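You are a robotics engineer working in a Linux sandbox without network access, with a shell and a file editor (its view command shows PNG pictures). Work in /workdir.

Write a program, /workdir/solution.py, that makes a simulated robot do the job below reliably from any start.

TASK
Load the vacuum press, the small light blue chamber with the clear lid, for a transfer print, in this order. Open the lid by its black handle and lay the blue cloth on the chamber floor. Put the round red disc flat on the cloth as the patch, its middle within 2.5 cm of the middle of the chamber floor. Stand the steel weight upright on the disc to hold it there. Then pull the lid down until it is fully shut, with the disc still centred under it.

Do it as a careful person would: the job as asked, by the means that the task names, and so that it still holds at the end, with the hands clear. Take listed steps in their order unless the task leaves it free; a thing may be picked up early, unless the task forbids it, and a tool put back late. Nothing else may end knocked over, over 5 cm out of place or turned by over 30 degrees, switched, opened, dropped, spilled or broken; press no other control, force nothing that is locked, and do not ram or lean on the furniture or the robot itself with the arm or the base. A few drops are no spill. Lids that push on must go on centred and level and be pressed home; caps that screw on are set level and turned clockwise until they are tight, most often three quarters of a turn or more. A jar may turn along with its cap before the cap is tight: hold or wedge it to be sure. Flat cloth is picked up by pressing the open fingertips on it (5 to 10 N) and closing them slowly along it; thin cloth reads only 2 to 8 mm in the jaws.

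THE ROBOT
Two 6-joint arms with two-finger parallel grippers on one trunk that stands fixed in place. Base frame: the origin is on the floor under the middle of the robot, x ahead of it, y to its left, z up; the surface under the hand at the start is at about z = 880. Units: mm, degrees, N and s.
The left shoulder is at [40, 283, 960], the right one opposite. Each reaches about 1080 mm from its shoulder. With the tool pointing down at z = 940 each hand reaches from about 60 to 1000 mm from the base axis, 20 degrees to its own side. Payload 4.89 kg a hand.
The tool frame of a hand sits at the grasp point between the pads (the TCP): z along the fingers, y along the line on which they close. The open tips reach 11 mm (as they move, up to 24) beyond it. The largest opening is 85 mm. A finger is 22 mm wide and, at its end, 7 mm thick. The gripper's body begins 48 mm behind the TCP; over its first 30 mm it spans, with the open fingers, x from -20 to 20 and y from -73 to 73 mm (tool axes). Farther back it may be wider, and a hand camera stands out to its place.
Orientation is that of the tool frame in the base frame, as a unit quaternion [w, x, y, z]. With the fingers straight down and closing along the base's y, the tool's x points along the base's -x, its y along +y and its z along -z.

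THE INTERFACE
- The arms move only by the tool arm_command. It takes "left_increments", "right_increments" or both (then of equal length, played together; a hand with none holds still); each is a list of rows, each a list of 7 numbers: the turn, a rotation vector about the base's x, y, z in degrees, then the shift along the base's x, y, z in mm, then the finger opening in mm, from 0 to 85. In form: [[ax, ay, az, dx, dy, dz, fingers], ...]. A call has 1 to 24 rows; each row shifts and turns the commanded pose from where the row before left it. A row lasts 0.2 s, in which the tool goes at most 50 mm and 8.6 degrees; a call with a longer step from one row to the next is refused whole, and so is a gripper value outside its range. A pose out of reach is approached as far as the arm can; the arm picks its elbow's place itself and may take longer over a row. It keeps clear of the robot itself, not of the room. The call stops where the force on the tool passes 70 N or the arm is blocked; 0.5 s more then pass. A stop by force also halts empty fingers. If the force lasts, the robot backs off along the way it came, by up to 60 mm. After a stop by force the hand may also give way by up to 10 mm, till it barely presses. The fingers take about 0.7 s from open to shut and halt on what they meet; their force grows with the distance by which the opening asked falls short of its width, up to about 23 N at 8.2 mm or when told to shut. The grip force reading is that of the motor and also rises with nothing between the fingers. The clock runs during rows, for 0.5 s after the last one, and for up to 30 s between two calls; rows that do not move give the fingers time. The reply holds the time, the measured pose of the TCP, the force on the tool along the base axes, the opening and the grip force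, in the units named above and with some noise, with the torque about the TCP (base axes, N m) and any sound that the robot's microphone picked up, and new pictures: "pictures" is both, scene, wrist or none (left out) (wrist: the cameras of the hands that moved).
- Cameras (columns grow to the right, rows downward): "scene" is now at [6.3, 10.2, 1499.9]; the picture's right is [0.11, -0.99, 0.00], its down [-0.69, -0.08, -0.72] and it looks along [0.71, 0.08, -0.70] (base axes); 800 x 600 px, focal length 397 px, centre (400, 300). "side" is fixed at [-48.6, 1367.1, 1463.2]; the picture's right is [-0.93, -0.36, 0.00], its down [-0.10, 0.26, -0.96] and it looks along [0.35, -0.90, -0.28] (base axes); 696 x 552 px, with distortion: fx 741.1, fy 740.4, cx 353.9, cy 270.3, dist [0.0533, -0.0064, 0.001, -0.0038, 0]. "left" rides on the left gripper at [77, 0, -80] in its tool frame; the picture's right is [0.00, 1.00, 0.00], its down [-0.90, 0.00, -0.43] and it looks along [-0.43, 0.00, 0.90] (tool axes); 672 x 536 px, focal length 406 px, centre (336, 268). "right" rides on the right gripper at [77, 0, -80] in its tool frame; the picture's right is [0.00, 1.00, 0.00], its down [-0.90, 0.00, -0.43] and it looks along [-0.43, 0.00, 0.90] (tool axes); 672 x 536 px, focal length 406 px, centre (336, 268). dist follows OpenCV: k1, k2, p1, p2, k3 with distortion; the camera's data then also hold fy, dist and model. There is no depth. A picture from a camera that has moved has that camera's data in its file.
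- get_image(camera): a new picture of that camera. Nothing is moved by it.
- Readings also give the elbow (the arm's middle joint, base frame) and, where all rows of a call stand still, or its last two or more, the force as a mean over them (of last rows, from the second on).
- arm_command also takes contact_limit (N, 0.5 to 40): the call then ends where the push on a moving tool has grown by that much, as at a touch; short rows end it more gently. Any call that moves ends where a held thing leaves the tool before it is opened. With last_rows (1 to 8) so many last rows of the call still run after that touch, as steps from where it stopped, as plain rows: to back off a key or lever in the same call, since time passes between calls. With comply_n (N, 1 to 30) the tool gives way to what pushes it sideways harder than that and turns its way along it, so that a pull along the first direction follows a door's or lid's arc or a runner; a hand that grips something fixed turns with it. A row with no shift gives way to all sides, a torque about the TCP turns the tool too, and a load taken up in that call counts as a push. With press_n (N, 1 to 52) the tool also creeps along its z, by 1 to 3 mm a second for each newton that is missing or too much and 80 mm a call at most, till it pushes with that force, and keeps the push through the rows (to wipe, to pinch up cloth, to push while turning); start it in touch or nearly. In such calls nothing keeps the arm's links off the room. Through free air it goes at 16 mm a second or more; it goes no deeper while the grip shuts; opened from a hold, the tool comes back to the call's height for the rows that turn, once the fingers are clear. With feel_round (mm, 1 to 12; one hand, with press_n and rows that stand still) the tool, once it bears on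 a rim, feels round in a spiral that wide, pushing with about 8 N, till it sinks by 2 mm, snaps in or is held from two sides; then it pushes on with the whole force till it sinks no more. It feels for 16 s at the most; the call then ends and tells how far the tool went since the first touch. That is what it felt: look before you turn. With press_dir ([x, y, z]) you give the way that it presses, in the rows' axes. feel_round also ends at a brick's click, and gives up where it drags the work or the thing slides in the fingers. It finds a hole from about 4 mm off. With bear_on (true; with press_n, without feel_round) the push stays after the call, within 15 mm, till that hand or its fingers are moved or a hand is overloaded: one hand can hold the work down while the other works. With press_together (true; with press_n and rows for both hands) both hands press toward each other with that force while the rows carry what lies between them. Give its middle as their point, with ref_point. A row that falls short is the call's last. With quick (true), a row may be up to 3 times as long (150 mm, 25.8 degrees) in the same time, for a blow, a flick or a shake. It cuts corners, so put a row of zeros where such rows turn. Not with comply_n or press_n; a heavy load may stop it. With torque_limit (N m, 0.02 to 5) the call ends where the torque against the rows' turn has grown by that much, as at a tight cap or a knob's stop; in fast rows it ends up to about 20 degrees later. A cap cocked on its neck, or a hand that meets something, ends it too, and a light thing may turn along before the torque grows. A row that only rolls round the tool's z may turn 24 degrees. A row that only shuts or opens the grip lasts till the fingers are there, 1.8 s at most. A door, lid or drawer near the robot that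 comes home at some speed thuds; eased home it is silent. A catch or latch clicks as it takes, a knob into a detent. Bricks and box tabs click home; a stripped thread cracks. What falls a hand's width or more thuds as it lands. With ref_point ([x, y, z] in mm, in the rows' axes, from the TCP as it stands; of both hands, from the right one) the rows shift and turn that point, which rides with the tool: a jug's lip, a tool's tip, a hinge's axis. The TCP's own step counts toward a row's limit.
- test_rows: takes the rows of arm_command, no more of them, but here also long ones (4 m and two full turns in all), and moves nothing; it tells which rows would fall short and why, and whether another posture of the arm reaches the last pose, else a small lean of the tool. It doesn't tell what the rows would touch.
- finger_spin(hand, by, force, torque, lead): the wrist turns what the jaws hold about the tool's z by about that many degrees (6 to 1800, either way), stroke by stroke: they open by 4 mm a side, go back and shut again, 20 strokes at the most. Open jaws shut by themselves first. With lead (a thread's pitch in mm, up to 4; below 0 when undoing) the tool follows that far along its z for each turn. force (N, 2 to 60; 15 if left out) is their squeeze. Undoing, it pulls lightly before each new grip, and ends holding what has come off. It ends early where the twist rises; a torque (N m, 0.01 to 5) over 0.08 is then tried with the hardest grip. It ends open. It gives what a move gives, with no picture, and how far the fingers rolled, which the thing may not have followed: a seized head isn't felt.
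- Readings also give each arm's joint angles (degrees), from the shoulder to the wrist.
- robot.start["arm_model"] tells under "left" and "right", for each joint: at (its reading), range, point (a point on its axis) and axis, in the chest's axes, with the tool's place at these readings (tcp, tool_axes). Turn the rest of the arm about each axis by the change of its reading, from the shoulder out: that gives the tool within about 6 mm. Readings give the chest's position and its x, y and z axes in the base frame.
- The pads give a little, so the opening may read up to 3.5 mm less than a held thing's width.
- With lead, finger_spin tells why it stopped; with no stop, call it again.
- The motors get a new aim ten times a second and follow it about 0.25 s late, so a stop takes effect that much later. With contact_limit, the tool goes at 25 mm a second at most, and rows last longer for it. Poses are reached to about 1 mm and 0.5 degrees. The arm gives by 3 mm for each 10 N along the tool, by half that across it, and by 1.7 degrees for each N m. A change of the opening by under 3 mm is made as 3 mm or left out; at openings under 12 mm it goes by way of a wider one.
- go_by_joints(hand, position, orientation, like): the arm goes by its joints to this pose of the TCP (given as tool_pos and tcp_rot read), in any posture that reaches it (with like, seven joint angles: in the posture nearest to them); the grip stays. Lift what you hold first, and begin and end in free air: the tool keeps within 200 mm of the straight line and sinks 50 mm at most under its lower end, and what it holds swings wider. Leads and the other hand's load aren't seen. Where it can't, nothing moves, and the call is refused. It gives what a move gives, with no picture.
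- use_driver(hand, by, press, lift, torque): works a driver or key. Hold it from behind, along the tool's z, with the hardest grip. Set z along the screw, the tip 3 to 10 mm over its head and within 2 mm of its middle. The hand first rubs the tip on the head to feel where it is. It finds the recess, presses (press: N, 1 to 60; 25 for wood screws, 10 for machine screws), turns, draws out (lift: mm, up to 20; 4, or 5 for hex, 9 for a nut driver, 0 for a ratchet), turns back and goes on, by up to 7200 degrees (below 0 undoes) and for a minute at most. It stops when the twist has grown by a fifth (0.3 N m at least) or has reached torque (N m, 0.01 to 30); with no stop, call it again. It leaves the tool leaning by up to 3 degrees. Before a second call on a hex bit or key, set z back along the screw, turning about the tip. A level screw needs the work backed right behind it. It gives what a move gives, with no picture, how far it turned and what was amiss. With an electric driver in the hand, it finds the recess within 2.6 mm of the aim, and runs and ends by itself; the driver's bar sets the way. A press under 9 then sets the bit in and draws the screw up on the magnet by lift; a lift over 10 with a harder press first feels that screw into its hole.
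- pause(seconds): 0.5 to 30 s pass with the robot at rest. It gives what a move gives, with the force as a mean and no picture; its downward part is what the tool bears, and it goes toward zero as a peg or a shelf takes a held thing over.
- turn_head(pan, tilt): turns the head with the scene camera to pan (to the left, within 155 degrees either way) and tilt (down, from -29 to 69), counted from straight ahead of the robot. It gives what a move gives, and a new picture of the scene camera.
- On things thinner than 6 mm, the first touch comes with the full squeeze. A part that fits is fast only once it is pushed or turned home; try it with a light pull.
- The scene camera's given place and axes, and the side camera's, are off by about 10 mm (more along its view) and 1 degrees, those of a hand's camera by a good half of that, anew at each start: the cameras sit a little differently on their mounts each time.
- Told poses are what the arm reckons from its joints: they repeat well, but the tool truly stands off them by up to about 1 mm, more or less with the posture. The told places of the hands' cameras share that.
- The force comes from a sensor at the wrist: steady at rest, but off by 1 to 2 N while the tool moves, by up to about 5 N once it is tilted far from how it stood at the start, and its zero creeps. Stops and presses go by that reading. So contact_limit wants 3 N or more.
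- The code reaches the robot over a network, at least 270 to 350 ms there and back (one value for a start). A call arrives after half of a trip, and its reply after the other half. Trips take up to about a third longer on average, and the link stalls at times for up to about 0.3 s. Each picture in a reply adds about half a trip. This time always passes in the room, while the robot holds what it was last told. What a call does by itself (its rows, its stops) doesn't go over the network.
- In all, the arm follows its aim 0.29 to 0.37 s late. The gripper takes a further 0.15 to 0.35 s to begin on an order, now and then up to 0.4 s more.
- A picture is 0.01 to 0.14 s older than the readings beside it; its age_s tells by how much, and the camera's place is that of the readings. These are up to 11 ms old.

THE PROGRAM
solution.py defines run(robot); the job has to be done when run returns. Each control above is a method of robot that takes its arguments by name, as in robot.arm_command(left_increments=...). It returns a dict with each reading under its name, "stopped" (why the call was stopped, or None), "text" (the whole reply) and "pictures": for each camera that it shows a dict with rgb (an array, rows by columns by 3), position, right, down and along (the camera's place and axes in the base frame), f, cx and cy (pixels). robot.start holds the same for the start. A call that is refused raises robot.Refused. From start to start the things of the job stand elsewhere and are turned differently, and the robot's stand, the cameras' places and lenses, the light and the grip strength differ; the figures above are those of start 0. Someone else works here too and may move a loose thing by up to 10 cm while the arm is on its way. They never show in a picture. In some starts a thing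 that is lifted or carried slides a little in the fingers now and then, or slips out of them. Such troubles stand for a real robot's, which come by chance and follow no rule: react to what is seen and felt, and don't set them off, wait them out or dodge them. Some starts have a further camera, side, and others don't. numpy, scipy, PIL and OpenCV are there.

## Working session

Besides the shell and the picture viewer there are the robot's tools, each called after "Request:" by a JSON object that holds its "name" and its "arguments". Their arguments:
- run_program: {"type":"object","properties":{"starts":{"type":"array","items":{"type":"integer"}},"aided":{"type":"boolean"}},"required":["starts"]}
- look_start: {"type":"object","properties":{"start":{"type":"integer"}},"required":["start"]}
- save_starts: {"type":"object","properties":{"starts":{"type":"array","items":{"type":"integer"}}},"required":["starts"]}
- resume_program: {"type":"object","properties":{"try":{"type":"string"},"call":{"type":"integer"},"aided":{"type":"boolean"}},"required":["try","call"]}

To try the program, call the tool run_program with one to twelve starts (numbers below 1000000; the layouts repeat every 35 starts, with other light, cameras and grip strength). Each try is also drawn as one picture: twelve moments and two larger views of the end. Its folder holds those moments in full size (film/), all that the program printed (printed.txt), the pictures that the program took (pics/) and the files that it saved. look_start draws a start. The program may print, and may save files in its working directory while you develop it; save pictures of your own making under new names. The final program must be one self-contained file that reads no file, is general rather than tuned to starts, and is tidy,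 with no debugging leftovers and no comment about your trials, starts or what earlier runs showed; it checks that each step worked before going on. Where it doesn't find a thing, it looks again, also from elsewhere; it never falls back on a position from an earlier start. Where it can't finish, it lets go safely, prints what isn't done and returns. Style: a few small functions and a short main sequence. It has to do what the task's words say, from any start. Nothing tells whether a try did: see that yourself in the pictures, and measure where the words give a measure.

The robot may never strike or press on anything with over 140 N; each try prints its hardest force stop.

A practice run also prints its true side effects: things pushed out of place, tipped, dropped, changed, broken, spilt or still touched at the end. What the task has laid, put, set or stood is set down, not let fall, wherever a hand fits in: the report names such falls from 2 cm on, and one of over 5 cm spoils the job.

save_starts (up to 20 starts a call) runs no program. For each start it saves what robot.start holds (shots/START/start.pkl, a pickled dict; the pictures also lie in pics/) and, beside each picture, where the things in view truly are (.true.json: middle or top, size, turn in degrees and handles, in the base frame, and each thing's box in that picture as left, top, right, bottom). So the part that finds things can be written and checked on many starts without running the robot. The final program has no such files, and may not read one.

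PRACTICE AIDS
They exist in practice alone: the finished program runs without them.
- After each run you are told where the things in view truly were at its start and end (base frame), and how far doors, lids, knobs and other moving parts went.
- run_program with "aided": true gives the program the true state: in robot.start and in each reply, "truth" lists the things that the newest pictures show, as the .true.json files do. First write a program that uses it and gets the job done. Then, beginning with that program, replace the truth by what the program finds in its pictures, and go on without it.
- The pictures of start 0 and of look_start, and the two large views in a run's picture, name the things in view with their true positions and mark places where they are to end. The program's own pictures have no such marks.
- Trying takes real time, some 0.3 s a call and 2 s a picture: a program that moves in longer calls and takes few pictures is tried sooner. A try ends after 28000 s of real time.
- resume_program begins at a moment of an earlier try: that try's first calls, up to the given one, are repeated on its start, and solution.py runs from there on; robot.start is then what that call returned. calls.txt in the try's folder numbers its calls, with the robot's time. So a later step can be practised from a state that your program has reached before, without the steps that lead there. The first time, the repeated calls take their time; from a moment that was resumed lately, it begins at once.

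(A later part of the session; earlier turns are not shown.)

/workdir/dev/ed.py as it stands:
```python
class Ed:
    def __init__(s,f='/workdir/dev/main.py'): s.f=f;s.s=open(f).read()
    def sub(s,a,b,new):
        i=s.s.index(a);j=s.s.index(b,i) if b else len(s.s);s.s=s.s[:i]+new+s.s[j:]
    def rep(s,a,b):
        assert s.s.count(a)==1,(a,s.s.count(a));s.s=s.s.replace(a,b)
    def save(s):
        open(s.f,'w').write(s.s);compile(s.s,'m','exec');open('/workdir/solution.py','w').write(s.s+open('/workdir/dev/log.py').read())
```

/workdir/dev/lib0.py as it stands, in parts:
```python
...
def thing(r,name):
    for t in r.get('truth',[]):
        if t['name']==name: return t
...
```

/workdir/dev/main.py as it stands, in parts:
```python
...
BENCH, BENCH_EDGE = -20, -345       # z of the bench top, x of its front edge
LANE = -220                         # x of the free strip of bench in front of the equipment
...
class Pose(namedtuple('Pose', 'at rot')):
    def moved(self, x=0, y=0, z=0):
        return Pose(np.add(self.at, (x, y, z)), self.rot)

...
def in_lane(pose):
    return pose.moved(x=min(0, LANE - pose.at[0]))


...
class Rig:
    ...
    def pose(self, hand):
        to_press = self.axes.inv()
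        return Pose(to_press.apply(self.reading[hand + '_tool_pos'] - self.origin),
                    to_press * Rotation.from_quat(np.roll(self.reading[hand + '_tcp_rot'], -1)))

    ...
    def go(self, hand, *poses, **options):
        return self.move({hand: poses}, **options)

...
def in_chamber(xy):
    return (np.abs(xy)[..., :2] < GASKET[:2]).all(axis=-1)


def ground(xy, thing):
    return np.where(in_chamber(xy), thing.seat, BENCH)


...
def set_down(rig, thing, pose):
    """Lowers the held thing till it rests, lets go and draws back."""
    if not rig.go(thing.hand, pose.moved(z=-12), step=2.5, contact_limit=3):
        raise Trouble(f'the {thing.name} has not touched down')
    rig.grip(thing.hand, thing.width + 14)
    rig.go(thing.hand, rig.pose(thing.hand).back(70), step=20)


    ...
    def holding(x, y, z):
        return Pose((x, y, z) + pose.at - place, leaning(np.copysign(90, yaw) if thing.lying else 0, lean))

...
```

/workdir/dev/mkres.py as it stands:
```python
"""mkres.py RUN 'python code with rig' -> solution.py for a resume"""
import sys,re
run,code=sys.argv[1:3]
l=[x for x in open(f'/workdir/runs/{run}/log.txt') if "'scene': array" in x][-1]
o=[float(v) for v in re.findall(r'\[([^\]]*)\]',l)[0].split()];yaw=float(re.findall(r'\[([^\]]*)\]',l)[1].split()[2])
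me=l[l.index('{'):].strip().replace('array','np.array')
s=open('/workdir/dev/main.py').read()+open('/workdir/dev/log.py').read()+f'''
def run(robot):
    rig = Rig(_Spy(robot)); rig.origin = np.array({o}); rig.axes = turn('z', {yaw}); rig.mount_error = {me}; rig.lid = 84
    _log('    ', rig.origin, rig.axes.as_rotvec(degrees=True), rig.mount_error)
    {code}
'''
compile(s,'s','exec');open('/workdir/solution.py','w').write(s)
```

View /workdir/runs/033_start107/film.png

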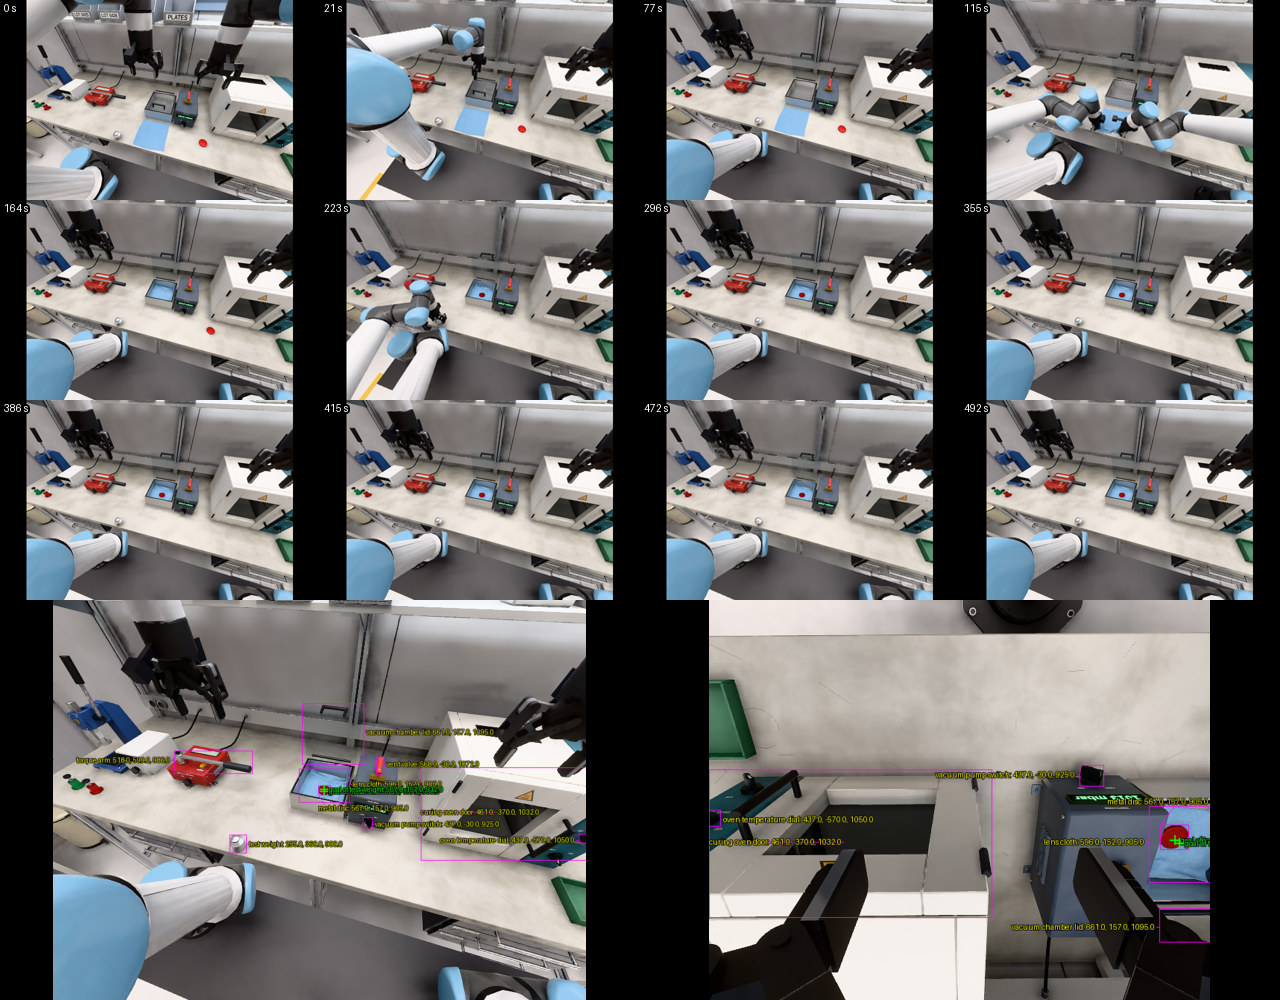

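```bash
cd /workdir; cat runs/033_start108/printed.txt; cut -c1-80 runs/033_start108/calls.txt | sed -n 55,125p | paste - - - ; cd dev; python -c "
from ed import Ed
e=Ed(); e.save()"
```

```text
lay_disc: stopped in row 20 (right hand): the held thing left the tool; the commanded pose is now the measured one
stand_weight: the weight has been moved
The press is loaded and shut.
55 155.3 s get_image	56 155.9 s get_image	57 158.1 s arm_command
58 159.6 s arm_command	59 160.0 s get_image	60 162.2 s arm_command
61 164.6 s arm_command	62 169.5 s arm_command	63 170.7 s arm_command
64 176.3 s arm_command	65 177.7 s turn_head	66 178.2 s get_image
67 182.9 s arm_command	68 183.2 s get_image	69 183.8 s get_image
70 188.0 s arm_command	71 189.6 s arm_command	72 191.5 s arm_command
73 193.9 s arm_command	74 195.4 s arm_command	75 199.6 s arm_command
76 201.1 s arm_command	77 202.9 s arm_command	78 207.1 s arm_command
79 207.4 s get_image	80 208.1 s get_image	81 212.7 s arm_command
82 214.0 s turn_head	83 214.5 s get_image	84 218.8 s arm_command
85 219.1 s get_image	86 225.6 s arm_command	87 227.1 s arm_command
88 227.4 s get_image	89 230.0 s arm_command	90 232.4 s arm_command
91 234.8 s arm_command	92 237.0 s arm_command	93 238.6 s arm_command
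94 240.4 s arm_command	95 243.8 s arm_command	96 245.1 s turn_head
97 245.6 s get_image	98 249.7 s arm_command	99 250.0 s get_image
100 254.9 s arm_command	101 256.3 s arm_command	102 256.7 s get_image
103 258.4 s arm_command	104 261.8 s arm_command	105 266.2 s arm_command
106 266.5 s get_image	107 271.2 s arm_command	108 272.5 s turn_head
109 273.1 s get_image	110 276.8 s arm_command	111 277.2 s get_image
112 281.9 s arm_command	113 284.0 s arm_command	114 284.4 s get_image
115 287.2 s arm_command	116 289.7 s arm_command	117 291.8 s arm_command
118 294.0 s arm_command	119 295.6 s arm_command	120 297.4 s arm_command
121 300.8 s arm_command	122 302.1 s turn_head	123 302.6 s get_image
124 306.4 s arm_command	125 306.7 s get_image	
```

Request:
{"name": "run_program", "arguments": {"starts": [107,108], "aided": true}}

```text
start 107: the program ran to its end; ended at 474 s after 187 calls; force stops 0; side effects: none; picture: runs/034_start107/film.png
truly, at the start (base frame, mm): vacuum chamber lid middle [566.0, 157.0, 975.0], turned to -0.0 degrees (shut 0.0, open 100.0); lens cloth middle [337.0, 162.0, 881.0], its own corners [[444.0, 65.0, 884.0], [436.0, 263.0, 881.0], [237.0, 255.0, 881.0], [246.0, 59.0, 882.0]], 100% lying open; vacuum chamber floor top [568.0, 157.0, 900.0], turned -90.0 degrees; metal disc middle [359.0, -164.0, 884.0], turned -153.0 degrees; test weight middle [255.0, 368.0, 908.0], turned -174.0 degrees; vent valve middle [568.0, -30.0, 1072.0], turned to 0.0 degrees (shut 0.0, open 90.0); vacuum pump switch middle [437.0, -30.0, 925.0], turned to 0.0 degrees (shut 0.0, open 90.0); curing oven door middle [461.0, -370.0, 1032.0], turned to 0.0 degrees (shut 0.0, open 115.0)
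truly, at the end (base frame, mm): vacuum chamber lid middle [661.0, 157.0, 1095.0], turned to 83.6 degrees (shut 0.0, open 100.0); lens cloth middle [597.0, 149.0, 905.0], its own corners [[496.0, 70.0, 902.0], [511.0, 247.0, 906.0], [639.0, 239.0, 908.0], [623.0, 69.0, 935.0]], 72% lying open; vacuum chamber floor top [568.0, 157.0, 900.0], turned -90.0 degrees; metal disc middle [568.0, 158.0, 905.0], turned -153.0 degrees; test weight middle [255.0, 368.0, 908.0], turned -174.0 degrees; curing oven door middle [461.0, -370.0, 1032.0], turned to 0.0 degrees (shut 0.0, open 115.0); vent valve middle [568.0, -30.0, 1072.0], turned to 0.0 degrees (shut 0.0, open 90.0); torque arm middle [518.0, 599.0, 986.0], turned to -0.0 degrees (shut 0.0, open 25.0); oven temperature dial middle [437.0, -570.0, 1050.0], turned to 0.0 degrees (shut 0.0, open 120.0); vacuum pump switch middle [437.0, -30.0, 925.0], turned to 0.0 degrees (shut 0.0, open 90.0)
truly, parts that move: vacuum chamber lid turns from 0 (shut) to 100 (open) degrees: -0 at the start, -0 to 83.6 on the way, 83.6 at the end; vent valve turns from 0 (shut) to 90 (open) degrees: 0 at the start, 0 to 0 on the way, 0 at the end; vacuum pump switch turns from 0 (shut) to 90 (open) degrees: 0 at the start, 0 to 0 on the way, 0 at the end; curing oven door turns from 0 (shut) to 115 (open) degrees: 0 at the start, 0 to 0 on the way, 0 at the end; torque arm turns from 0 (shut) to 25 (open) degrees: -0 at the start, -0 to -0 on the way, -0 at the end; oven temperature dial turns from 0 (shut) to 120 (open) degrees: 0 at the start, 0 to 0 on the way, 0 at the end; torque checker zero button slides from 0 (shut) to 4 (open) mm: -0 at the start, -0 to -0 on the way, -0 at the end; torque checker power switch turns from 0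 (shut) to 90 (open) degrees: -0 at the start, -0 to -0 on the way, -0 at the end
stand_weight: the left hand fell short
stand_weight: the left hand fell short
stand_weight: the left hand fell short
stand_weight: the left hand fell short
stand_weight: the left hand fell short
stand_weight: the left hand fell short
stand_weight: the left hand fell short
stand_weight: the left hand fell short
stand_weight: the left hand fell short
stand_weight: the left hand fell short
Not done: stand_weight, shut_lid, check_stack, clear_hands

start 108: the program ran to its end; ended at 458 s after 175 calls; force stops 0; side effects: none; picture: runs/034_start108/film.png
truly, at the start (base frame, mm): vacuum chamber lid middle [616.0, 207.0, 975.0], turned to -0.0 degrees (shut 0.0, open 100.0); lens cloth middle [387.0, 212.0, 881.0], its own corners [[494.0, 115.0, 884.0], [486.0, 313.0, 881.0], [287.0, 305.0, 881.0], [296.0, 109.0, 882.0]], 100% lying open; vacuum chamber floor top [618.0, 207.0, 900.0], turned -90.0 degrees; metal disc middle [313.0, -5.0, 884.0], turned 79.0 degrees; test weight middle [516.0, 369.0, 908.0], turned 126.0 degrees; vent valve middle [618.0, 20.0, 1072.0], turned to 0.0 degrees (shut 0.0, open 90.0); vacuum pump switch middle [487.0, 20.0, 925.0], turned to 0.0 degrees (shut 0.0, open 90.0); curing oven door middle [511.0, -320.0, 1032.0], turned to 0.0 degrees (shut 0.0, open 115.0)
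truly, at the end (base frame, mm): vacuum chamber lid middle [616.0, 207.0, 975.0], turned to -0.0 degrees (shut 0.0, open 100.0); lens cloth middle [650.0, 197.0, 906.0], its own corners [[546.0, 119.0, 903.0], [566.0, 297.0, 902.0], [689.0, 284.0, 902.0], [675.0, 120.0, 935.0]], 70% lying open; vacuum chamber floor top [618.0, 207.0, 900.0], turned -90.0 degrees; metal disc middle [618.0, 209.0, 905.0], turned 79.0 degrees; test weight middle [618.0, 208.0, 937.0], turned 103.0 degrees; curing oven door middle [511.0, -320.0, 1032.0], turned to 0.0 degrees (shut 0.0, open 115.0); vent valve middle [618.0, 20.0, 1072.0], turned to 0.0 degrees (shut 0.0, open 90.0); torque arm middle [568.0, 649.0, 986.0], turned to -0.0 degrees (shut 0.0, open 25.0); oven temperature dial middle [487.0, -520.0, 1050.0], turned to 0.0 degrees (shut 0.0, open 120.0); vacuum pump switch middle [487.0, 20.0, 925.0], turned to 0.0 degrees (shut 0.0, open 90.0)
truly, parts that move: vacuum chamber lid turns from 0 (shut) to 100 (open) degrees: -0 at the start, -0 to 84.3 on the way, -0 at the end; vent valve turns from 0 (shut) to 90 (open) degrees: 0 at the start, 0 to 0 on the way, 0 at the end; vacuum pump switch turns from 0 (shut) to 90 (open) degrees: 0 at the start, 0 to 0 on the way, 0 at the end; curing oven door turns from 0 (shut) to 115 (open) degrees: 0 at the start, 0 to 0 on the way, 0 at the end; torque arm turns from 0 (shut) to 25 (open) degrees: -0 at the start, -0 to -0 on the way, -0 at the end; oven temperature dial turns from 0 (shut) to 120 (open) degrees: 0 at the start, 0 to 0 on the way, 0 at the end; torque checker zero button slides from 0 (shut) to 4 (open) mm: -0 at the start, -0 to -0 on the way, -0 at the end; torque checker power switch turns from 0 (shut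) to 90 (open) degrees: -0 at the start, -0 to -0 on the way, -0 at the end
stand_weight: stopped in row 6 (left hand): the held thing left the tool; the commanded pose is now the measured one
stand_weight: stopped in row 9 (left hand): the held thing left the tool; the commanded pose is now the measured one
stand_weight: stopped in row 5 (left hand): the held thing left the tool; the commanded pose is now the measured one
stand_weight: stopped in row 5 (left hand): the held thing left the tool; the commanded pose is now the measured one
The press is loaded and shut.
```

```bash
cd /workdir; grep -n "== stand_weight" -A22 runs/034_start107/log.txt | cut -c1-330 | head -60; echo; grep -n "== stand_weight" -A140 runs/034_start108/log.txt | cut -c1-220 | head -130
```

```text
97:== stand_weight
98-  #69 img left 
99-     see ('disc', False, array([0., 0., 1.]), 0) {'d': 0.82}
100-  #70 t189 l n17 [-230.1  219.6  400.3] F[0.  0.1 0.1] w85.2/0.1 J[-20 -27  86  59  90 -20]   
101-  #72 img scene 
102-     see ('weight', False, array([-310.,  212.,  -20.]), 0) {'w': 0.73}
103-  #73 t194 l n11 [-274.6  212.1  159.9] F[0.4 0.3 0.3] w85.2/0.0 J[-22 -43 128  85  90 -22]   
104-  #74 img left 
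105-     see ('weight', False, array([-313.,  210.,  -20.]), 0) {'w': 0.74, 'L': 0.33}
106-     reach [-313.   210.     7.8] [0. 0.] 168
107-  #75 t199 l n5 [-312.8  209.6  122.3] F[-0.1  0.   0.5] w85.2/0.1 J[-27 -53 136  83  90 -27]   
108-  #76 t200 l n2 [-313.5  210.2   70.8] F[0.1 0.2 0.3] w67.2/0.1 J[-27 -54 144  90  90 -27]   
109-  #77 img left 
110-     see ('weight', False, array([-313.,  210.,  -20.]), 0) {'w': 0.7}
111-  #78 t205 l n13 [-312.7  209.9   20.3] F[0.  0.7 0.6] w67.2/0.1 J[-26 -52 151  98  90 -26] conta=6  ["left hand out of reach, approached as far as the arm can: row 12 (row 12: the arm would meet the robot's body; short by 5.0 mm and 0.0 degrees)"]
112-!! stand_weight: the left hand fell short
113-== clear_hands
114-  #79 t208 l n14 [-230.6  219.9  399.4] F[ 0.2  0.5 -0.4] w85.2/0.1 J[-20 -27  86  59  90 -20]   
115:== stand_weight
116-  #80 t213 l n17 [-14.2   0.2 180.2] F[-0.5  0.6 -0.5] w85.2/0.1 J[14  7 91 99 90 14]   
117-  #81 img left 
118-     see ('disc', False, array([0., 0., 1.]), 0) {'d': 0.81}
119-  #82 t218 l n17 [-230.5  220.   400.8] F[-0.3 -0.1  0. ] w85.2/0.1 J[-20 -26  85  59  90 -20]   
120-  #84 img scene 
121-     see ('weight', False, array([-310.,  214.,  -20.]), 0) {'w': 0.73}
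122-  #85 t224 l n11 [-275.   213.5  159.7] F[0.  0.7 0.3] w85.2/0.0 J[-23 -44 129  85  90 -23]   
123-  #86 img left 
124-     see ('weight', False, array([-313.,  210.,  -20.]), 0) {'w': 0.69, 'L': 0.27}
125-     reach [-313.   210.     7.8] [0. 0.] 168
126-  #87 t228 l n5 [-312.7  209.9  121.7] F[ 0.4 -0.4  0.3] w85.2/0.1 J[-26 -52 136  83  90 -26]   
127-  #88 t230 l n2 [-313.2  210.3   72.6] F[-0.1  0.2 -0.3] w67.2/0.0 J[-26 -53 143  90  90 -26]   
128-  #89 img left 
129-     see ('weight', False, array([-313.,  210.,  -20.]), 0) {'w': 0.68}
130-  #90 t234 l n13 [-313.   210.8   21.9] F[ 0.  -0.1  0.4] w67.2/0.0 J[-27 -53 150  98  90 -27] conta=6  ["left hand out of reach, approached as far as the arm can: row 11 (row 11: the arm would meet the robot's body; short by 5.0 mm and 0.0 degrees)"]
131-!! stand_weight: the left hand fell short
132-== clear_hands
133-  #91 t238 l n14 [-230.1  219.1  399.4] F[ 0.7  0.1 -0.1] w85.2/0.2 J[-20 -27  86  59  90 -20]   
134:== stand_weight
135-  #92 t242 l n17 [-13.7   0.7 180.5] F[0.  0.4 0.2] w85.2/0.1 J[14  8 91 98 90 14]   
136-  #93 img left 
137-     see ('disc', False, array([0., 0., 1.]), 0) {'d': 0.81}
138-  #94 t247 l n17 [-230.8  219.3  399.7] F[ 0.1 -0.2  0.7] w85.2/0.2 J[-20 -26  86  59  90 -20]   
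139-  #96 img scene 
140-     see ('weight', False, array([-310.,  212.,  -20.]), 0) {'w': 0.73}
141-  #97 t253 l n11 [-274.9  212.4  160.4] F[0.3 0.3 0. ] w85.2/0.1 J[-22 -44 129  85  90 -22]   
142-  #98 img left 
143-     see ('weight', False, array([-313.,  210.,  -20.]), 0) {'w': 0.74, 'L': 0.33}
144-     reach [-313.   210.     7.8] [0. 0.] 168
145-  #99 t258 l n5 [-312.5  210.   121.9] F[ 0.5 -0.1  0.4] w85.2/0.0 J[-27 -52 136  83  90 -26]   
146-  #100 t260 l n2 [-313.4  209.9   71.7] F[-0.2  0.   0. ] w67.2/0.0 J[-26 -54 143  90  90 -27]   
147-  #101 img left 
148-     see ('weight', False, array([-313.,  210.,  -20.]), 0) {'w': 0.69}
149-  #102 t264 l n13 [-313.1  210.    19.9] F[0.  0.5 0.7] w67.2/0.1 J[-26 -52 151  99  90 -27] conta=6  ["left hand out of reach, approached as far as the arm can: row 12 (row 12: the arm would meet the robot's body; short by 5.0 mm and 0.0 degrees)"]
150-!! stand_weight: the left hand fell short
151-== clear_hands
152-  #103 t268 l n14 [-229.2  219.7  400.2] F[ 0.2 -0.4 -0.5] w85.2/0.1 J[-20 -26  85  59  90 -20]   
153:== stand_weight
154-  #104 t272 l n17 [-15.9   0.1 179.7] F[ 0.1  0.  -0.2] w85.2/0.1 J[14  7 92 99 90 14]   
155-  #105 img left 
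156-     see ('disc', False, array([0., 0., 1.]), 0) {'d': 0.81}

97:== stand_weight
98-  #69 img left 
99-     see ('disc', False, array([-1.,  0.,  1.]), 0) {'d': 0.86}
100-  #70 t192 l n17 [-230.4  219.7  400.3] F[ 0.  -0.2 -0.3] w85.2/0.1 J[-25 -20  82  63  90 -26]   
101-  #72 img scene 
102-     see ('weight', False, array([-108.,  162.,  -20.]), 0) {'w': 0.77}
103-  #73 t198 l n14 [-73.4 162.3 159.4] F[-0.2  0.5 -0.4] w85.2/0.1 J[-10  -2 104 102  90 -10]   
104-  #74 img left 
105-     see ('weight', False, array([-106.,  161.,  -20.]), 0) {'w': 0.65, 'L': 0.38}
106-== bring_out
107-     reach [-106.   161.    43.2] [-45.   0.] 28
108-  #75 t205 l n16 [-105.9  161.3  124.4] F[0.  0.5 0.5] w85.2/0.0 J[-11  -5 112 107  90 -56]   
109-  #76 t207 l n2 [-107.   161.2   72.8] F[0.4 0.4 0.2] w49.2/0.0 J[-11  -2 118 116  90 -56]   
110-  #77 img left 
111-     see ('weight', False, array([-105.,  162.,  -20.]), 0) {'w': 0.64}
112-  #78 t210 l n6 [-105.   161.5   43.3] F[0.6 0.1 0.6] w49.2/0.0 J[-11   0 120 121  90 -56] conta=6  
113-  #79 t212 l n1 [-105.   161.5   43.4] F[-0.1 -0.6  0.4] w26.8/33.4 J[-11   0 120 121  90 -56]   
114-  #80 t214 l n7 [-164.6  162.3   53.1] F[ 0.3  0.2 -5.1] w26.8/32.7 J[-12 -10 128 118  90 -58]   
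115-  #81 t216 l n9 [-165.1  162.2   43.6] F[ 0.3  0.2 -3.3] w26.8/33.5 J[-12  -9 129 120  90 -58] conta=3 TOUCH 
116-  #82 t218 l n1 [-165.1  162.2   43.6] F[ 0.4  0.5 -0.1] w41.2/0.1 J[-12  -9 129 120  90 -58]   
117-  #83 t220 l n4 [-165.2  162.1  113.3] F[-0.1  0.8 -0.7] w41.2/0.0 J[-12 -14 121 108  90 -58]   
118-  #84 t223 l n12 [-230.2  220.2  399.5] F[ 0.  -0.3 -0.8] w85.2/0.1 J[-26 -20  82  62  90 -26]   
119-  #86 img scene W[-164.4  161.6    8. ] t0
120-     see ('weight', False, array([-168.,  162.,  -20.]), 0) {'w': 0.78}
121-  #87 t229 l n13 [-132.3  162.1  160.3] F[-0.5  0.3 -0.2] w85.2/0.2 J[-11 -10 111 101  90 -12]   
122-  #88 img left 
123-     see ('weight', False, array([-165.,  162.,  -20.]), 0) {'w': 0.67, 'L': 0.3}
124-     reach [-165.   162.     7.8] [0. 0.] 32
125-  #89 t234 l n8 [-165.4  161.7  121.8] F[ 0.3  0.6 -0.1] w85.2/0.1 J[-12 -14 120 106  90 -13]   
126-  #90 t236 l n2 [-164.6  162.    71.9] F[ 0.3 -0.3  0. ] w67.2/0.0 J[-12 -11 126 115  90 -13]   
127-  #91 img left 
128-     see ('weight', False, array([-165.,  162.,  -20.]), 0) {'w': 0.63}
129-  #92 t240 l n13 [-164.5  162.4    8.7] F[0.3 0.2 0.4] w67.2/0.1 J[-13  -6 132 126  90 -13] conta=6  
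130-  #93 t242 l n1 [-164.6  162.2    8.9] F[-0.5  0.3  0.4] w45.2/32.6 J[-13  -6 132 126  90 -13]   
131-  #94 t245 l n19 [-220.4   76.1   42.5] F[0.2 1.2 0.1] w0.0/22.9 J[  0 -14 133 118  90   0]  stopped in row 6 (left hand): the held thing left the tool; the commanded pose is now the measured o 
132-!! stand_weight: stopped in row 6 (left hand): the held thing left the tool; the commanded pose is now the measured one
133-== clear_hands
134-  #95 t246 l n1 [-220.3   76.2   42.5] F[-0.2  1.2 -0.2] w0.0/23.1 J[  0 -14 133 118  90   0]   
135-  #96 t250 l n14 [-230.1  220.4  400.4] F[ 0.4 -0.1 -0.7] w84.8/0.0 J[-26 -20  82  62  90 -26]   
136:== stand_weight
137-  #97 t254 l n17 [-15.1  -0.6 179.8] F[0.1 0.7 0. ] w84.8/0.2 J[ 8 11 87 98 90  8]   
138-  #98 img left W[-195.2  133.5    8. ] t0
139-     see ('disc', False, array([-1.,  0.,  1.]), 0) {'d': 0.86}
140-  #99 t259 l n17 [-229.7  220.   399.7] F[ 0.6  0.1 -0.6] w84.8/0.0 J[-25 -20  82  62  90 -26]   
141-  #101 img scene 
142-     see ('weight', False, array([-198.,  134.,  -20.]), 0) {'w': 0.76}
143-  #102 t265 l n12 [-163.2  133.8  160.1] F[ 0.3  0.2 -0.1] w84.8/0.0 J[ -8 -14 114 100  90  -8]   
144-  #103 img left 
145-     see ('weight', False, array([-197.,  133.,  -20.]), 0) {'w': 0.72, 'L': 0.33}
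146-     reach [-197.   133.     7.8] [0. 0.] 31
147-  #104 t270 l n6 [-197.3  133.6  122.4] F[0.8 0.4 0.2] w84.8/0.0 J[ -9 -18 123 104  90 -10]   
148-  #105 t271 l n2 [-196.8  132.4   71.4] F[0.5 0.5 0.1] w66.8/0.0 J[ -9 -15 129 114  90  -9]   
149-  #106 img left 
150-     see ('weight', False, array([-197.,  133.,  -20.]), 0) {'w': 0.63}
151-  #107 t275 l n13 [-196.3  132.8    7.6] F[0.6 0.3 0.2] w66.8/0.1 J[ -9 -10 136 126  90  -9] conta=6  
152-  #108 t278 l n1 [-196.4  132.7    7.6] F[-0.4  0.8  1.1] w45.2/32.8 J[ -9 -10 136 126  90  -9]   
153-  #109 t280 l n18 [-205.1   -0.5   68. ] F[-0.1  0.5 -0.2] w28.8/1.5 J[ 12  -8 124 116  90  12]  stopped in row 9 (left hand): the held thing left the tool; the commanded pose is now the measured o 
154-!! stand_weight: stopped in row 9 (left hand): the held thing left the tool; the commanded pose is now the measured one
155-== clear_hands
156-  #110 t282 l n1 [-204.9   -0.2   68.1] F[ 0.3  0.3 -0.5] w0.0/25.8 J[ 12  -8 124 116  90  12]   
157-  #111 t286 l n15 [-230.7  220.2  400.1] F[ 0.2  0.4 -0.4] w84.8/0.2 J[-26 -20  82  62  90 -26]   
158:== stand_weight
159-  #112 t290 l n17 [-14.9   0.3 179.8] F[0.  0.3 0. ] w84.8/0.1 J[ 8 11 87 98 90  8]   
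160-  #113 img left W[-239.6   16.2    8. ] t0
161-     see ('disc', False, array([-1.,  0.,  1.]), 0) {'d': 0.86}
162-  #114 t295 l n17 [-230.   220.   400.4] F[ 0.2 -0.1 -0.3] w84.8/0.0 J[-25 -20  82  62  90 -26]   
163-  #116 img scene 
164-     see ('weight', False, array([-240.,   18.,  -20.]), 0) {'w': 0.73}
165-  #117 t301 l n12 [-205.1   18.   159.4] F[ 0.   0.  -0.3] w84.8/0.1 J[  9 -14 115 100  90   9]   
166-  #118 img left 
167-     see ('weight', False, array([-240.,   16.,  -20.]), 0) {'w': 0.7, 'L': 0.3}
168-     reach [-240.    16.     7.8] [0. 0.] 73
169-  #119 t305 l n5 [-239.4   16.   121.5] F[ 0.9 -0.2  0.5] w84.8/0.1 J[ 10 -18 122 105  90  10]   
170-  #120 t307 l n2 [-240.3   15.7   71.8] F[0.6 0.5 0.2] w66.8/0.1 J[ 10 -15 129 114  90  10]   
171-  #121 img left 
172-     see ('weight', False, array([-240.,   16.,  -20.]), 0) {'w': 0.68}
173-  #122 t312 l n13 [-240.1   16.2    7.9] F[ 0.6  0.5 -0.1] w66.8/0.0 J[ 10  -9 135 126  90  10] conta=6  
174-  #123 t314 l n1 [-240.1   16.2    8. ] F[0.6 1.1 0.4] w44.5/32.6 J[ 10  -9 135 126  90  10]   
175-  #124 t316 l n14 [-206.4   -0.    66.4] F[ 0.5  0.1 -1. ] w22.0/2.2 J[ 12  -8 124 116  90  12]  stopped in row 5 (left hand): the held thing left the tool; the commanded pose is now the measured o 
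176-!! stand_weight: stopped in row 5 (left hand): the held thing left the tool; the commanded pose is now the measured one
177-== clear_hands
178-  #125 t317 l n1 [-206.4   -0.    66.5] F[ 0.3 -0.1 -0.5] w0.0/27.1 J[ 12  -8 124 116  90  12]   
179-  #126 t321 l n15 [-230.   220.4  400. ] F[ 0.1 -0.2 -0.2] w85.2/0.1 J[-25 -20  82  62  90 -26]   
180:== stand_weight
181-  #127 t325 l n17 [-14.7  -0.3 180.2] F[0.2 0.1 0.1] w85.2/0.2 J[ 8 11 87 98 90  8]   
182-  #128 img left W[-230.6    6.3    8. ] t0
183-     see ('disc', False, array([-1.,  0.,  1.]), 0) {'d': 0.86}
184-  #129 t330 l n17 [-230.3  219.1  399.7] F[ 0.4  0.1 -0.1] w85.2/0.1 J[-25 -20  82  62  90 -26]   
185-  #131 img scene 
186-     see ('weight', False, array([-230.,    8.,  -20.]), 0) {'w': 0.74}
187-  #132 t336 l n12 [-195.3    8.7  159.2] F[-0.1  0.4  0.1] w85.2/0.1 J[ 10 -12 113 101  90  10]   
188-  #133 img left 
189-     see ('weight', False, array([-231.,    7.,  -20.]), 0) {'w': 0.71, 'L': 0.29}
190-     reach [-231.     7.     7.8] [0. 0.] 64
191-  #134 t341 l n5 [-230.8    6.8  122.3] F[0.1 0.  0.3] w85.2/0.0 J[ 12 -16 121 106  90  11]   
192-  #135 t342 l n2 [-231.4    6.7   71.8] F[0.7 0.  0.5] w67.2/0.0 J[ 12 -13 127 114  90  11]   
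193-  #136 img left 
194-     see ('weight', False, array([-231.,    7.,  -20.]), 0) {'w': 0.66}
195-  #137 t346 l n13 [-231.     7.5    7.8] F[0.5 0.4 0. ] w67.2/0.1 J[ 12  -7 134 126  90  11] conta=6  
196-  #138 t349 l n1 [-231.     7.3    8. ] F[0.  0.9 0.3] w44.8/32.4 J[ 12  -7 133 126  90  11]   
197-  #139 t351 l n14 [-202.8   -0.2   71.7] F[ 0.3 -0.1 -0.5] w22.8/1.2 J[ 12  -8 124 115  90  12]  stopped in row 5 (left hand): the held thing left the tool; the commanded pose is now the measured o 
198-!! stand_weight: stopped in row 5 (left hand): the held thing left the tool; the commanded pose is now the measured one
199-== clear_hands
200-  #140 t352 l n1 [-202.7   -0.2   71.6] F[ 0.   0.  -0.6] w0.0/23.3 J[ 12  -8 124 115  90  12]   
201-  #141 t356 l n14 [-230.6  220.2  400.2] F[ 0.3  0.3 -0.3] w84.8/0.2 J[-25 -20  82  62  90 -26]   
202:== stand_weight
203-  #142 t360 l n17 [-13.9   0.4 180.7] F[ 0.   0.1 -0.3] w84.8/0.1 J[ 8 11 87 98 90  8]   
204-  #143 img left W[-235.6    5.2    8. ] t0
205-     see ('disc', False, array([-1.,  0.,  1.]), 0) {'d': 0.86}
206-  #144 t365 l n17 [-230.2  220.3  399.8] F[ 0.6 -0.2 -0.6] w84.8/0.0 J[-26 -20  82  62  90 -26]   
207-  #146 img scene 
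208-     see ('weight', False, array([-236.,    8.,  -20.]), 0) {'w': 0.76}
209-  #147 t371 l n13 [-201.4    7.8  160.2] F[0.1 0.2 0. ] w84.8/0.0 J[ 10 -13 114 100  90  10]   
210-  #148 img left 
211-     see ('weight', False, array([-236.,    6.,  -20.]), 0) {'w': 0.69, 'L': 0.31}
212-     reach [-236.     6.     7.8] [0. 0.] 69
213-  #149 t376 l n5 [-235.5    5.7  121.3] F[ 0.3 -0.1  0.4] w84.8/0.1 J[ 12 -16 122 106  90  12]   
214-  #150 t378 l n2 [-236.7    6.    72.3] F[ 0.6 -0.2  0.6] w66.8/0.1 J[ 12 -14 128 114  90  12]   
215-  #151 img left 
216-     see ('weight', False, array([-237.,    5.,  -20.]), 0) {'w': 0.66}
217-  #152 t382 l n13 [-236.4    5.2    7. ] F[ 0.6 -0.1  0.5] w66.8/0.1 J[ 12  -8 134 126  90  12] conta=6  
218-  #153 t384 l n1 [-236.3    5.2    7.1] F[0.2 0.5 1.5] w44.8/32.6 J[ 12  -8 134 126  90  12]   
219-  #154 t388 l n15 [-1.1 -0.7 71.1] F[ 0.3  0.4 -4.5] w44.8/33.0 J[  8  16  97 114  90   8]   
220-  #155 t392 l n19 [-0.8 -0.6 36.6] F[ 0.5  0.1 -4.6] w44.8/32.7 J[  8  19  99 118  90   8] conta=3 TOUCH 
221-  #156 t394 l n1 [-0.8 -0.6 36.8] F[0.5 0.  0.2] w59.5/0.1 J[  8  19  99 118  90   8]   
222-  #157 t396 l n4 [ -1.7  -0.6 106.5] F[0.6 0.4 0.1] w59.5/0.0 J[  8  15  93 108  90   8]   
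223-== check_stack
224-  #158 t400 l n16 [-14.5   0.2 179.7] F[0.1 0.5 0.7] w85.2/0.0 J[ 8 11 87 98 90  8]   
225-  #159 img left D[-1.5  1.4  5. ] t1 W[-1.5  0.4 37. ] t1
226-     see ('weight', False, array([-2.,  0.,  9.]), 0) {'w': 0.72, 'L': 0.42}
```

View /workdir/runs/033_start108/film.png

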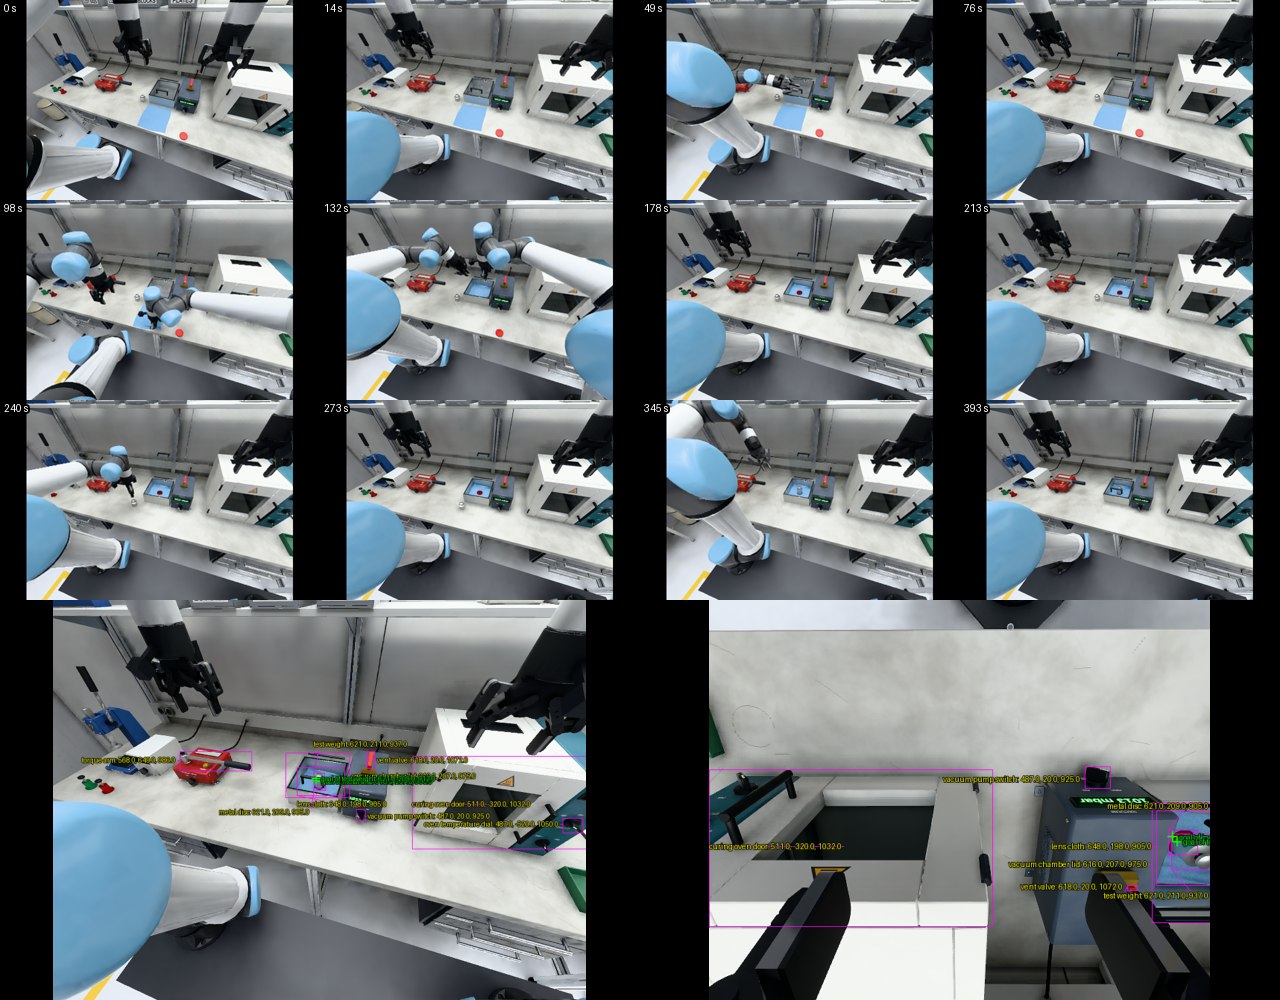

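```bash
cd /workdir; python dev/mkres.py 034_start108 'rig.opening["right"] = 0; clear_hands(rig); attempt(rig, lay_disc, 3); clear_hands(rig)'; tail -8 solution.py
```

```text
Rig.look = _l
_run = run
def run(robot): _run(_Spy(robot))

def run(robot):
    rig = Rig(_Spy(robot)); rig.origin = np.array([619.5, 207.5, 900.0]); rig.axes = turn('z', -0.3); rig.mount_error = {'right': np.array([-4.8, -1. ,  8. ]), 'scene': np.array([-15.5, -22.9,  -6.4]), 'left': np.array([-3.5,  2.3, -2.7])}; rig.lid = 84
    _log('    ', rig.origin, rig.axes.as_rotvec(degrees=True), rig.mount_error)
    rig.opening["right"] = 0; clear_hands(rig); attempt(rig, lay_disc, 3); clear_hands(rig)
```

Request:
{"name": "resume_program", "arguments": {"try": "033_start108", "call": 62, "aided": true}}

```text
start 108: the program ran to its end; ended at 213 s after 18 calls; force stops 0; side effects: disc raw was dropped, not set down; metal disc was let fall 8 cm into its place; picture: runs/035_start108/film.png
truly, at the start (base frame, mm): vacuum chamber lid middle [616.0, 207.0, 975.0], turned to -0.0 degrees (shut 0.0, open 100.0); lens cloth middle [387.0, 212.0, 881.0], its own corners [[494.0, 115.0, 884.0], [486.0, 313.0, 881.0], [287.0, 305.0, 881.0], [296.0, 109.0, 882.0]], 100% lying open; vacuum chamber floor top [618.0, 207.0, 900.0], turned -90.0 degrees; metal disc middle [313.0, -5.0, 884.0], turned 79.0 degrees; test weight middle [516.0, 369.0, 908.0], turned 126.0 degrees; vent valve middle [618.0, 20.0, 1072.0], turned to 0.0 degrees (shut 0.0, open 90.0); vacuum pump switch middle [487.0, 20.0, 925.0], turned to 0.0 degrees (shut 0.0, open 90.0); curing oven door middle [511.0, -320.0, 1032.0], turned to 0.0 degrees (shut 0.0, open 115.0)
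truly, at the end (base frame, mm): vacuum chamber lid middle [713.0, 207.0, 1096.0], turned to 84.4 degrees (shut 0.0, open 100.0); lens cloth middle [648.0, 198.0, 905.0], its own corners [[545.0, 119.0, 905.0], [563.0, 297.0, 907.0], [689.0, 288.0, 903.0], [677.0, 120.0, 937.0]], 71% lying open; vacuum chamber floor top [618.0, 207.0, 900.0], turned -90.0 degrees; metal disc middle [620.0, 208.0, 905.0], turned 81.0 degrees; test weight middle [516.0, 369.0, 908.0], turned 126.0 degrees; curing oven door middle [511.0, -320.0, 1032.0], turned to 0.0 degrees (shut 0.0, open 115.0); vent valve middle [618.0, 20.0, 1072.0], turned to 0.0 degrees (shut 0.0, open 90.0); torque arm middle [568.0, 649.0, 986.0], turned to -0.0 degrees (shut 0.0, open 25.0); oven temperature dial middle [487.0, -520.0, 1050.0], turned to 0.0 degrees (shut 0.0, open 120.0); vacuum pump switch middle [487.0, 20.0, 925.0], turned to 0.0 degrees (shut 0.0, open 90.0)
truly, parts that move: vacuum chamber lid turns from 0 (shut) to 100 (open) degrees: -0 at the start, -0 to 84.4 on the way, 84.4 at the end; vent valve turns from 0 (shut) to 90 (open) degrees: 0 at the start, 0 to 0 on the way, 0 at the end; vacuum pump switch turns from 0 (shut) to 90 (open) degrees: 0 at the start, 0 to 0 on the way, 0 at the end; curing oven door turns from 0 (shut) to 115 (open) degrees: 0 at the start, 0 to 0 on the way, 0 at the end; torque arm turns from 0 (shut) to 25 (open) degrees: -0 at the start, -0 to -0 on the way, -0 at the end; torque checker zero button slides from 0 (shut) to 4 (open) mm: -0 at the start, -0 to -0 on the way, -0 at the end; torque checker power switch turns from 0 (shut) to 90 (open) degrees: -0 at the start, -0 to -0 on the way, -0 at the end; oven temperature dial turns from 0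 (shut) to 120 (open) degrees: 0 at the start, 0 to 0 on the way, 0 at the end
```

```bash
cd /workdir; cut -c1-220 runs/035_start108/log.txt
```

```text
     [619.5 207.5 900. ] [ 0.   0.  -0.3] {'right': array([-4.8, -1. ,  8. ]), 'scene': array([-15.5, -22.9,  -6.4]), 'left': array([-3.5,  2.3, -2.7])}
== clear_hands
  #1 t171 r n1 [-0.2  0.2 59.2] F[ 0.3  0.1 -0.4] w0.0/24.8 J[39 53 40 92 90 39]   
  #2 t176 r n23 [-230.2 -399.7  399.4] F[ 0.3  0.7 -0.4] w84.8/0.0 J[ 15 -11  76  65  90  16]   
== lay_disc
  #4 img scene lid 84.4 C[28.5 -9.4  5. ] [[-74, -89, 5], [-57, 89, 7], [69, 81, 3], [58, -87, 37]] top39.0 o0.71 F[-1.5 -0.5  0. ] D[0.5 3.5 5. ] t0 W[-104.3  161.     8. ] t0
     see ('disc', False, array([4., 4., 1.]), 0) {'d': 0.51}
  #5 t183 l n17 [-14.4  -0.3 179.5] F[-0.1  1.   0.2] w85.2/0.0 J[ 8 11 87 98 90  8]   
  #6 img left 
     see ('disc', False, array([0., 3., 1.]), 0) {'d': 0.86}
  #7 img left 
     shows_grooves True 
     reach [-0.   3.  23.2] [0. 0.] 16
  #8 t188 l n15 [  0.4   3.5 142.5] F[0.7 0.4 0.2] w85.2/0.1 J[  8  14  89 103  90   7]   
  #9 t190 l n3 [-0.4  2.8 45.8] F[ 0.2 -0.2  0.2] w72.5/0.0 J[  8  18  99 117  90   7]   
  #10 t192 l n5 [-0.1  3.  22.9] F[0.  0.3 0.6] w72.5/0.0 J[  7  19 101 120  90   7] conta=6  
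  #11 t194 l n1 [-0.   3.  23.2] F[0.  0.2 0.7] w49.2/32.4 J[  7  19 100 120  90   7]   
  #12 t196 l n3 [-0.1 -0.3 58.6] F[ 0.6  0.1 -1.1] w49.2/33.1 J[  8  18  97 115  90   8]   
  #13 t200 l n19 [ 0.4 -0.2 23.3] F[0.2 1.2 0.8] w49.2/32.5 J[  8  20 100 120  90   8] conta=3 TOUCH 
  #14 t202 l n1 [ 0.3 -0.2 23.3] F[-0.1  0.6  0.1] w64.5/0.0 J[  8  20 100 120  90   8]   
  #15 t203 l n4 [ 0.4 -0.3 93.3] F[ 0.5  0.3 -0.5] w64.5/0.0 J[  8  16  94 110  90   8]   
  #16 t208 l n16 [-14.7   0.2 179.7] F[-0.2  0.5 -0.5] w85.2/0.1 J[ 8 11 87 98 90  8]   
  #17 img left D[0.5 0.5 5. ] t0
     see ('disc', False, array([0., 0., 1.]), 0) {'d': 0.85}
     shows_grooves True 
== clear_hands
  #18 t213 l n17 [-230.1  220.1  399.9] F[ 0.4 -0.1 -0.8] w85.2/0.0 J[-25 -20  82  62  90 -26]   
```

```bash
cd /workdir/dev; cp main.py main_v5.py; python - <<'E'
from ed import Ed
e=Ed()
e.sub("    lifted, target = pose.moved(z=35)","    set_down(rig, thing, target)",'''    lifted, target = pose.moved(z=35), holding(*goal[:2], ground(goal, thing))
    ramp = [holding(LANE, 0, BENCH + 35), holding(-165, 0, thing.over)]
    way = [pose.moved(z=thing.over - place[2])] if in_chamber(place) else [in_lane(lifted)]
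    if in_chamber(place) != in_chamber(goal):
        way += ramp if in_chamber(goal) else ramp[::-1]
    if in_chamber(goal):
        way += [holding(*goal[:2], thing.over)]
    rig.go(thing.hand, lifted, *way, target.moved(z=35), step=35)
''')
e.save()
E
cd ..; python dev/mkres.py 034_start108 'rig.opening["right"] = 0; clear_hands(rig); attempt(rig, lay_disc, 3); clear_hands(rig)'
```

```text
(no output)
```

Request:
{"name": "resume_program", "arguments": {"try": "033_start108", "call": 62, "aided": true}}

```text
start 108: the program ran to its end; ended at 227 s after 23 calls; force stops 0; side effects: none; picture: runs/036_start108/film.png
truly, at the start (base frame, mm): vacuum chamber lid middle [616.0, 207.0, 975.0], turned to -0.0 degrees (shut 0.0, open 100.0); lens cloth middle [387.0, 212.0, 881.0], its own corners [[494.0, 115.0, 884.0], [486.0, 313.0, 881.0], [287.0, 305.0, 881.0], [296.0, 109.0, 882.0]], 100% lying open; vacuum chamber floor top [618.0, 207.0, 900.0], turned -90.0 degrees; metal disc middle [313.0, -5.0, 884.0], turned 79.0 degrees; test weight middle [516.0, 369.0, 908.0], turned 126.0 degrees; vent valve middle [618.0, 20.0, 1072.0], turned to 0.0 degrees (shut 0.0, open 90.0); vacuum pump switch middle [487.0, 20.0, 925.0], turned to 0.0 degrees (shut 0.0, open 90.0); curing oven door middle [511.0, -320.0, 1032.0], turned to 0.0 degrees (shut 0.0, open 115.0)
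truly, at the end (base frame, mm): vacuum chamber lid middle [713.0, 207.0, 1096.0], turned to 84.4 degrees (shut 0.0, open 100.0); lens cloth middle [648.0, 198.0, 905.0], its own corners [[545.0, 119.0, 905.0], [563.0, 297.0, 907.0], [689.0, 288.0, 903.0], [677.0, 120.0, 937.0]], 71% lying open; vacuum chamber floor top [618.0, 207.0, 900.0], turned -90.0 degrees; metal disc middle [619.0, 208.0, 905.0], turned 81.0 degrees; test weight middle [516.0, 369.0, 908.0], turned 126.0 degrees; curing oven door middle [511.0, -320.0, 1032.0], turned to 0.0 degrees (shut 0.0, open 115.0); vent valve middle [618.0, 20.0, 1072.0], turned to 0.0 degrees (shut 0.0, open 90.0); torque arm middle [568.0, 649.0, 986.0], turned to -0.0 degrees (shut 0.0, open 25.0); oven temperature dial middle [487.0, -520.0, 1050.0], turned to 0.0 degrees (shut 0.0, open 120.0); vacuum pump switch middle [487.0, 20.0, 925.0], turned to 0.0 degrees (shut 0.0, open 90.0)
truly, parts that move: vacuum chamber lid turns from 0 (shut) to 100 (open) degrees: -0 at the start, -0 to 84.4 on the way, 84.4 at the end; vent valve turns from 0 (shut) to 90 (open) degrees: 0 at the start, 0 to 0 on the way, 0 at the end; vacuum pump switch turns from 0 (shut) to 90 (open) degrees: 0 at the start, 0 to 0 on the way, 0 at the end; curing oven door turns from 0 (shut) to 115 (open) degrees: 0 at the start, 0 to 0 on the way, 0 at the end; torque arm turns from 0 (shut) to 25 (open) degrees: -0 at the start, -0 to -0 on the way, -0 at the end; oven temperature dial turns from 0 (shut) to 120 (open) degrees: 0 at the start, 0 to 0 on the way, 0 at the end
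```

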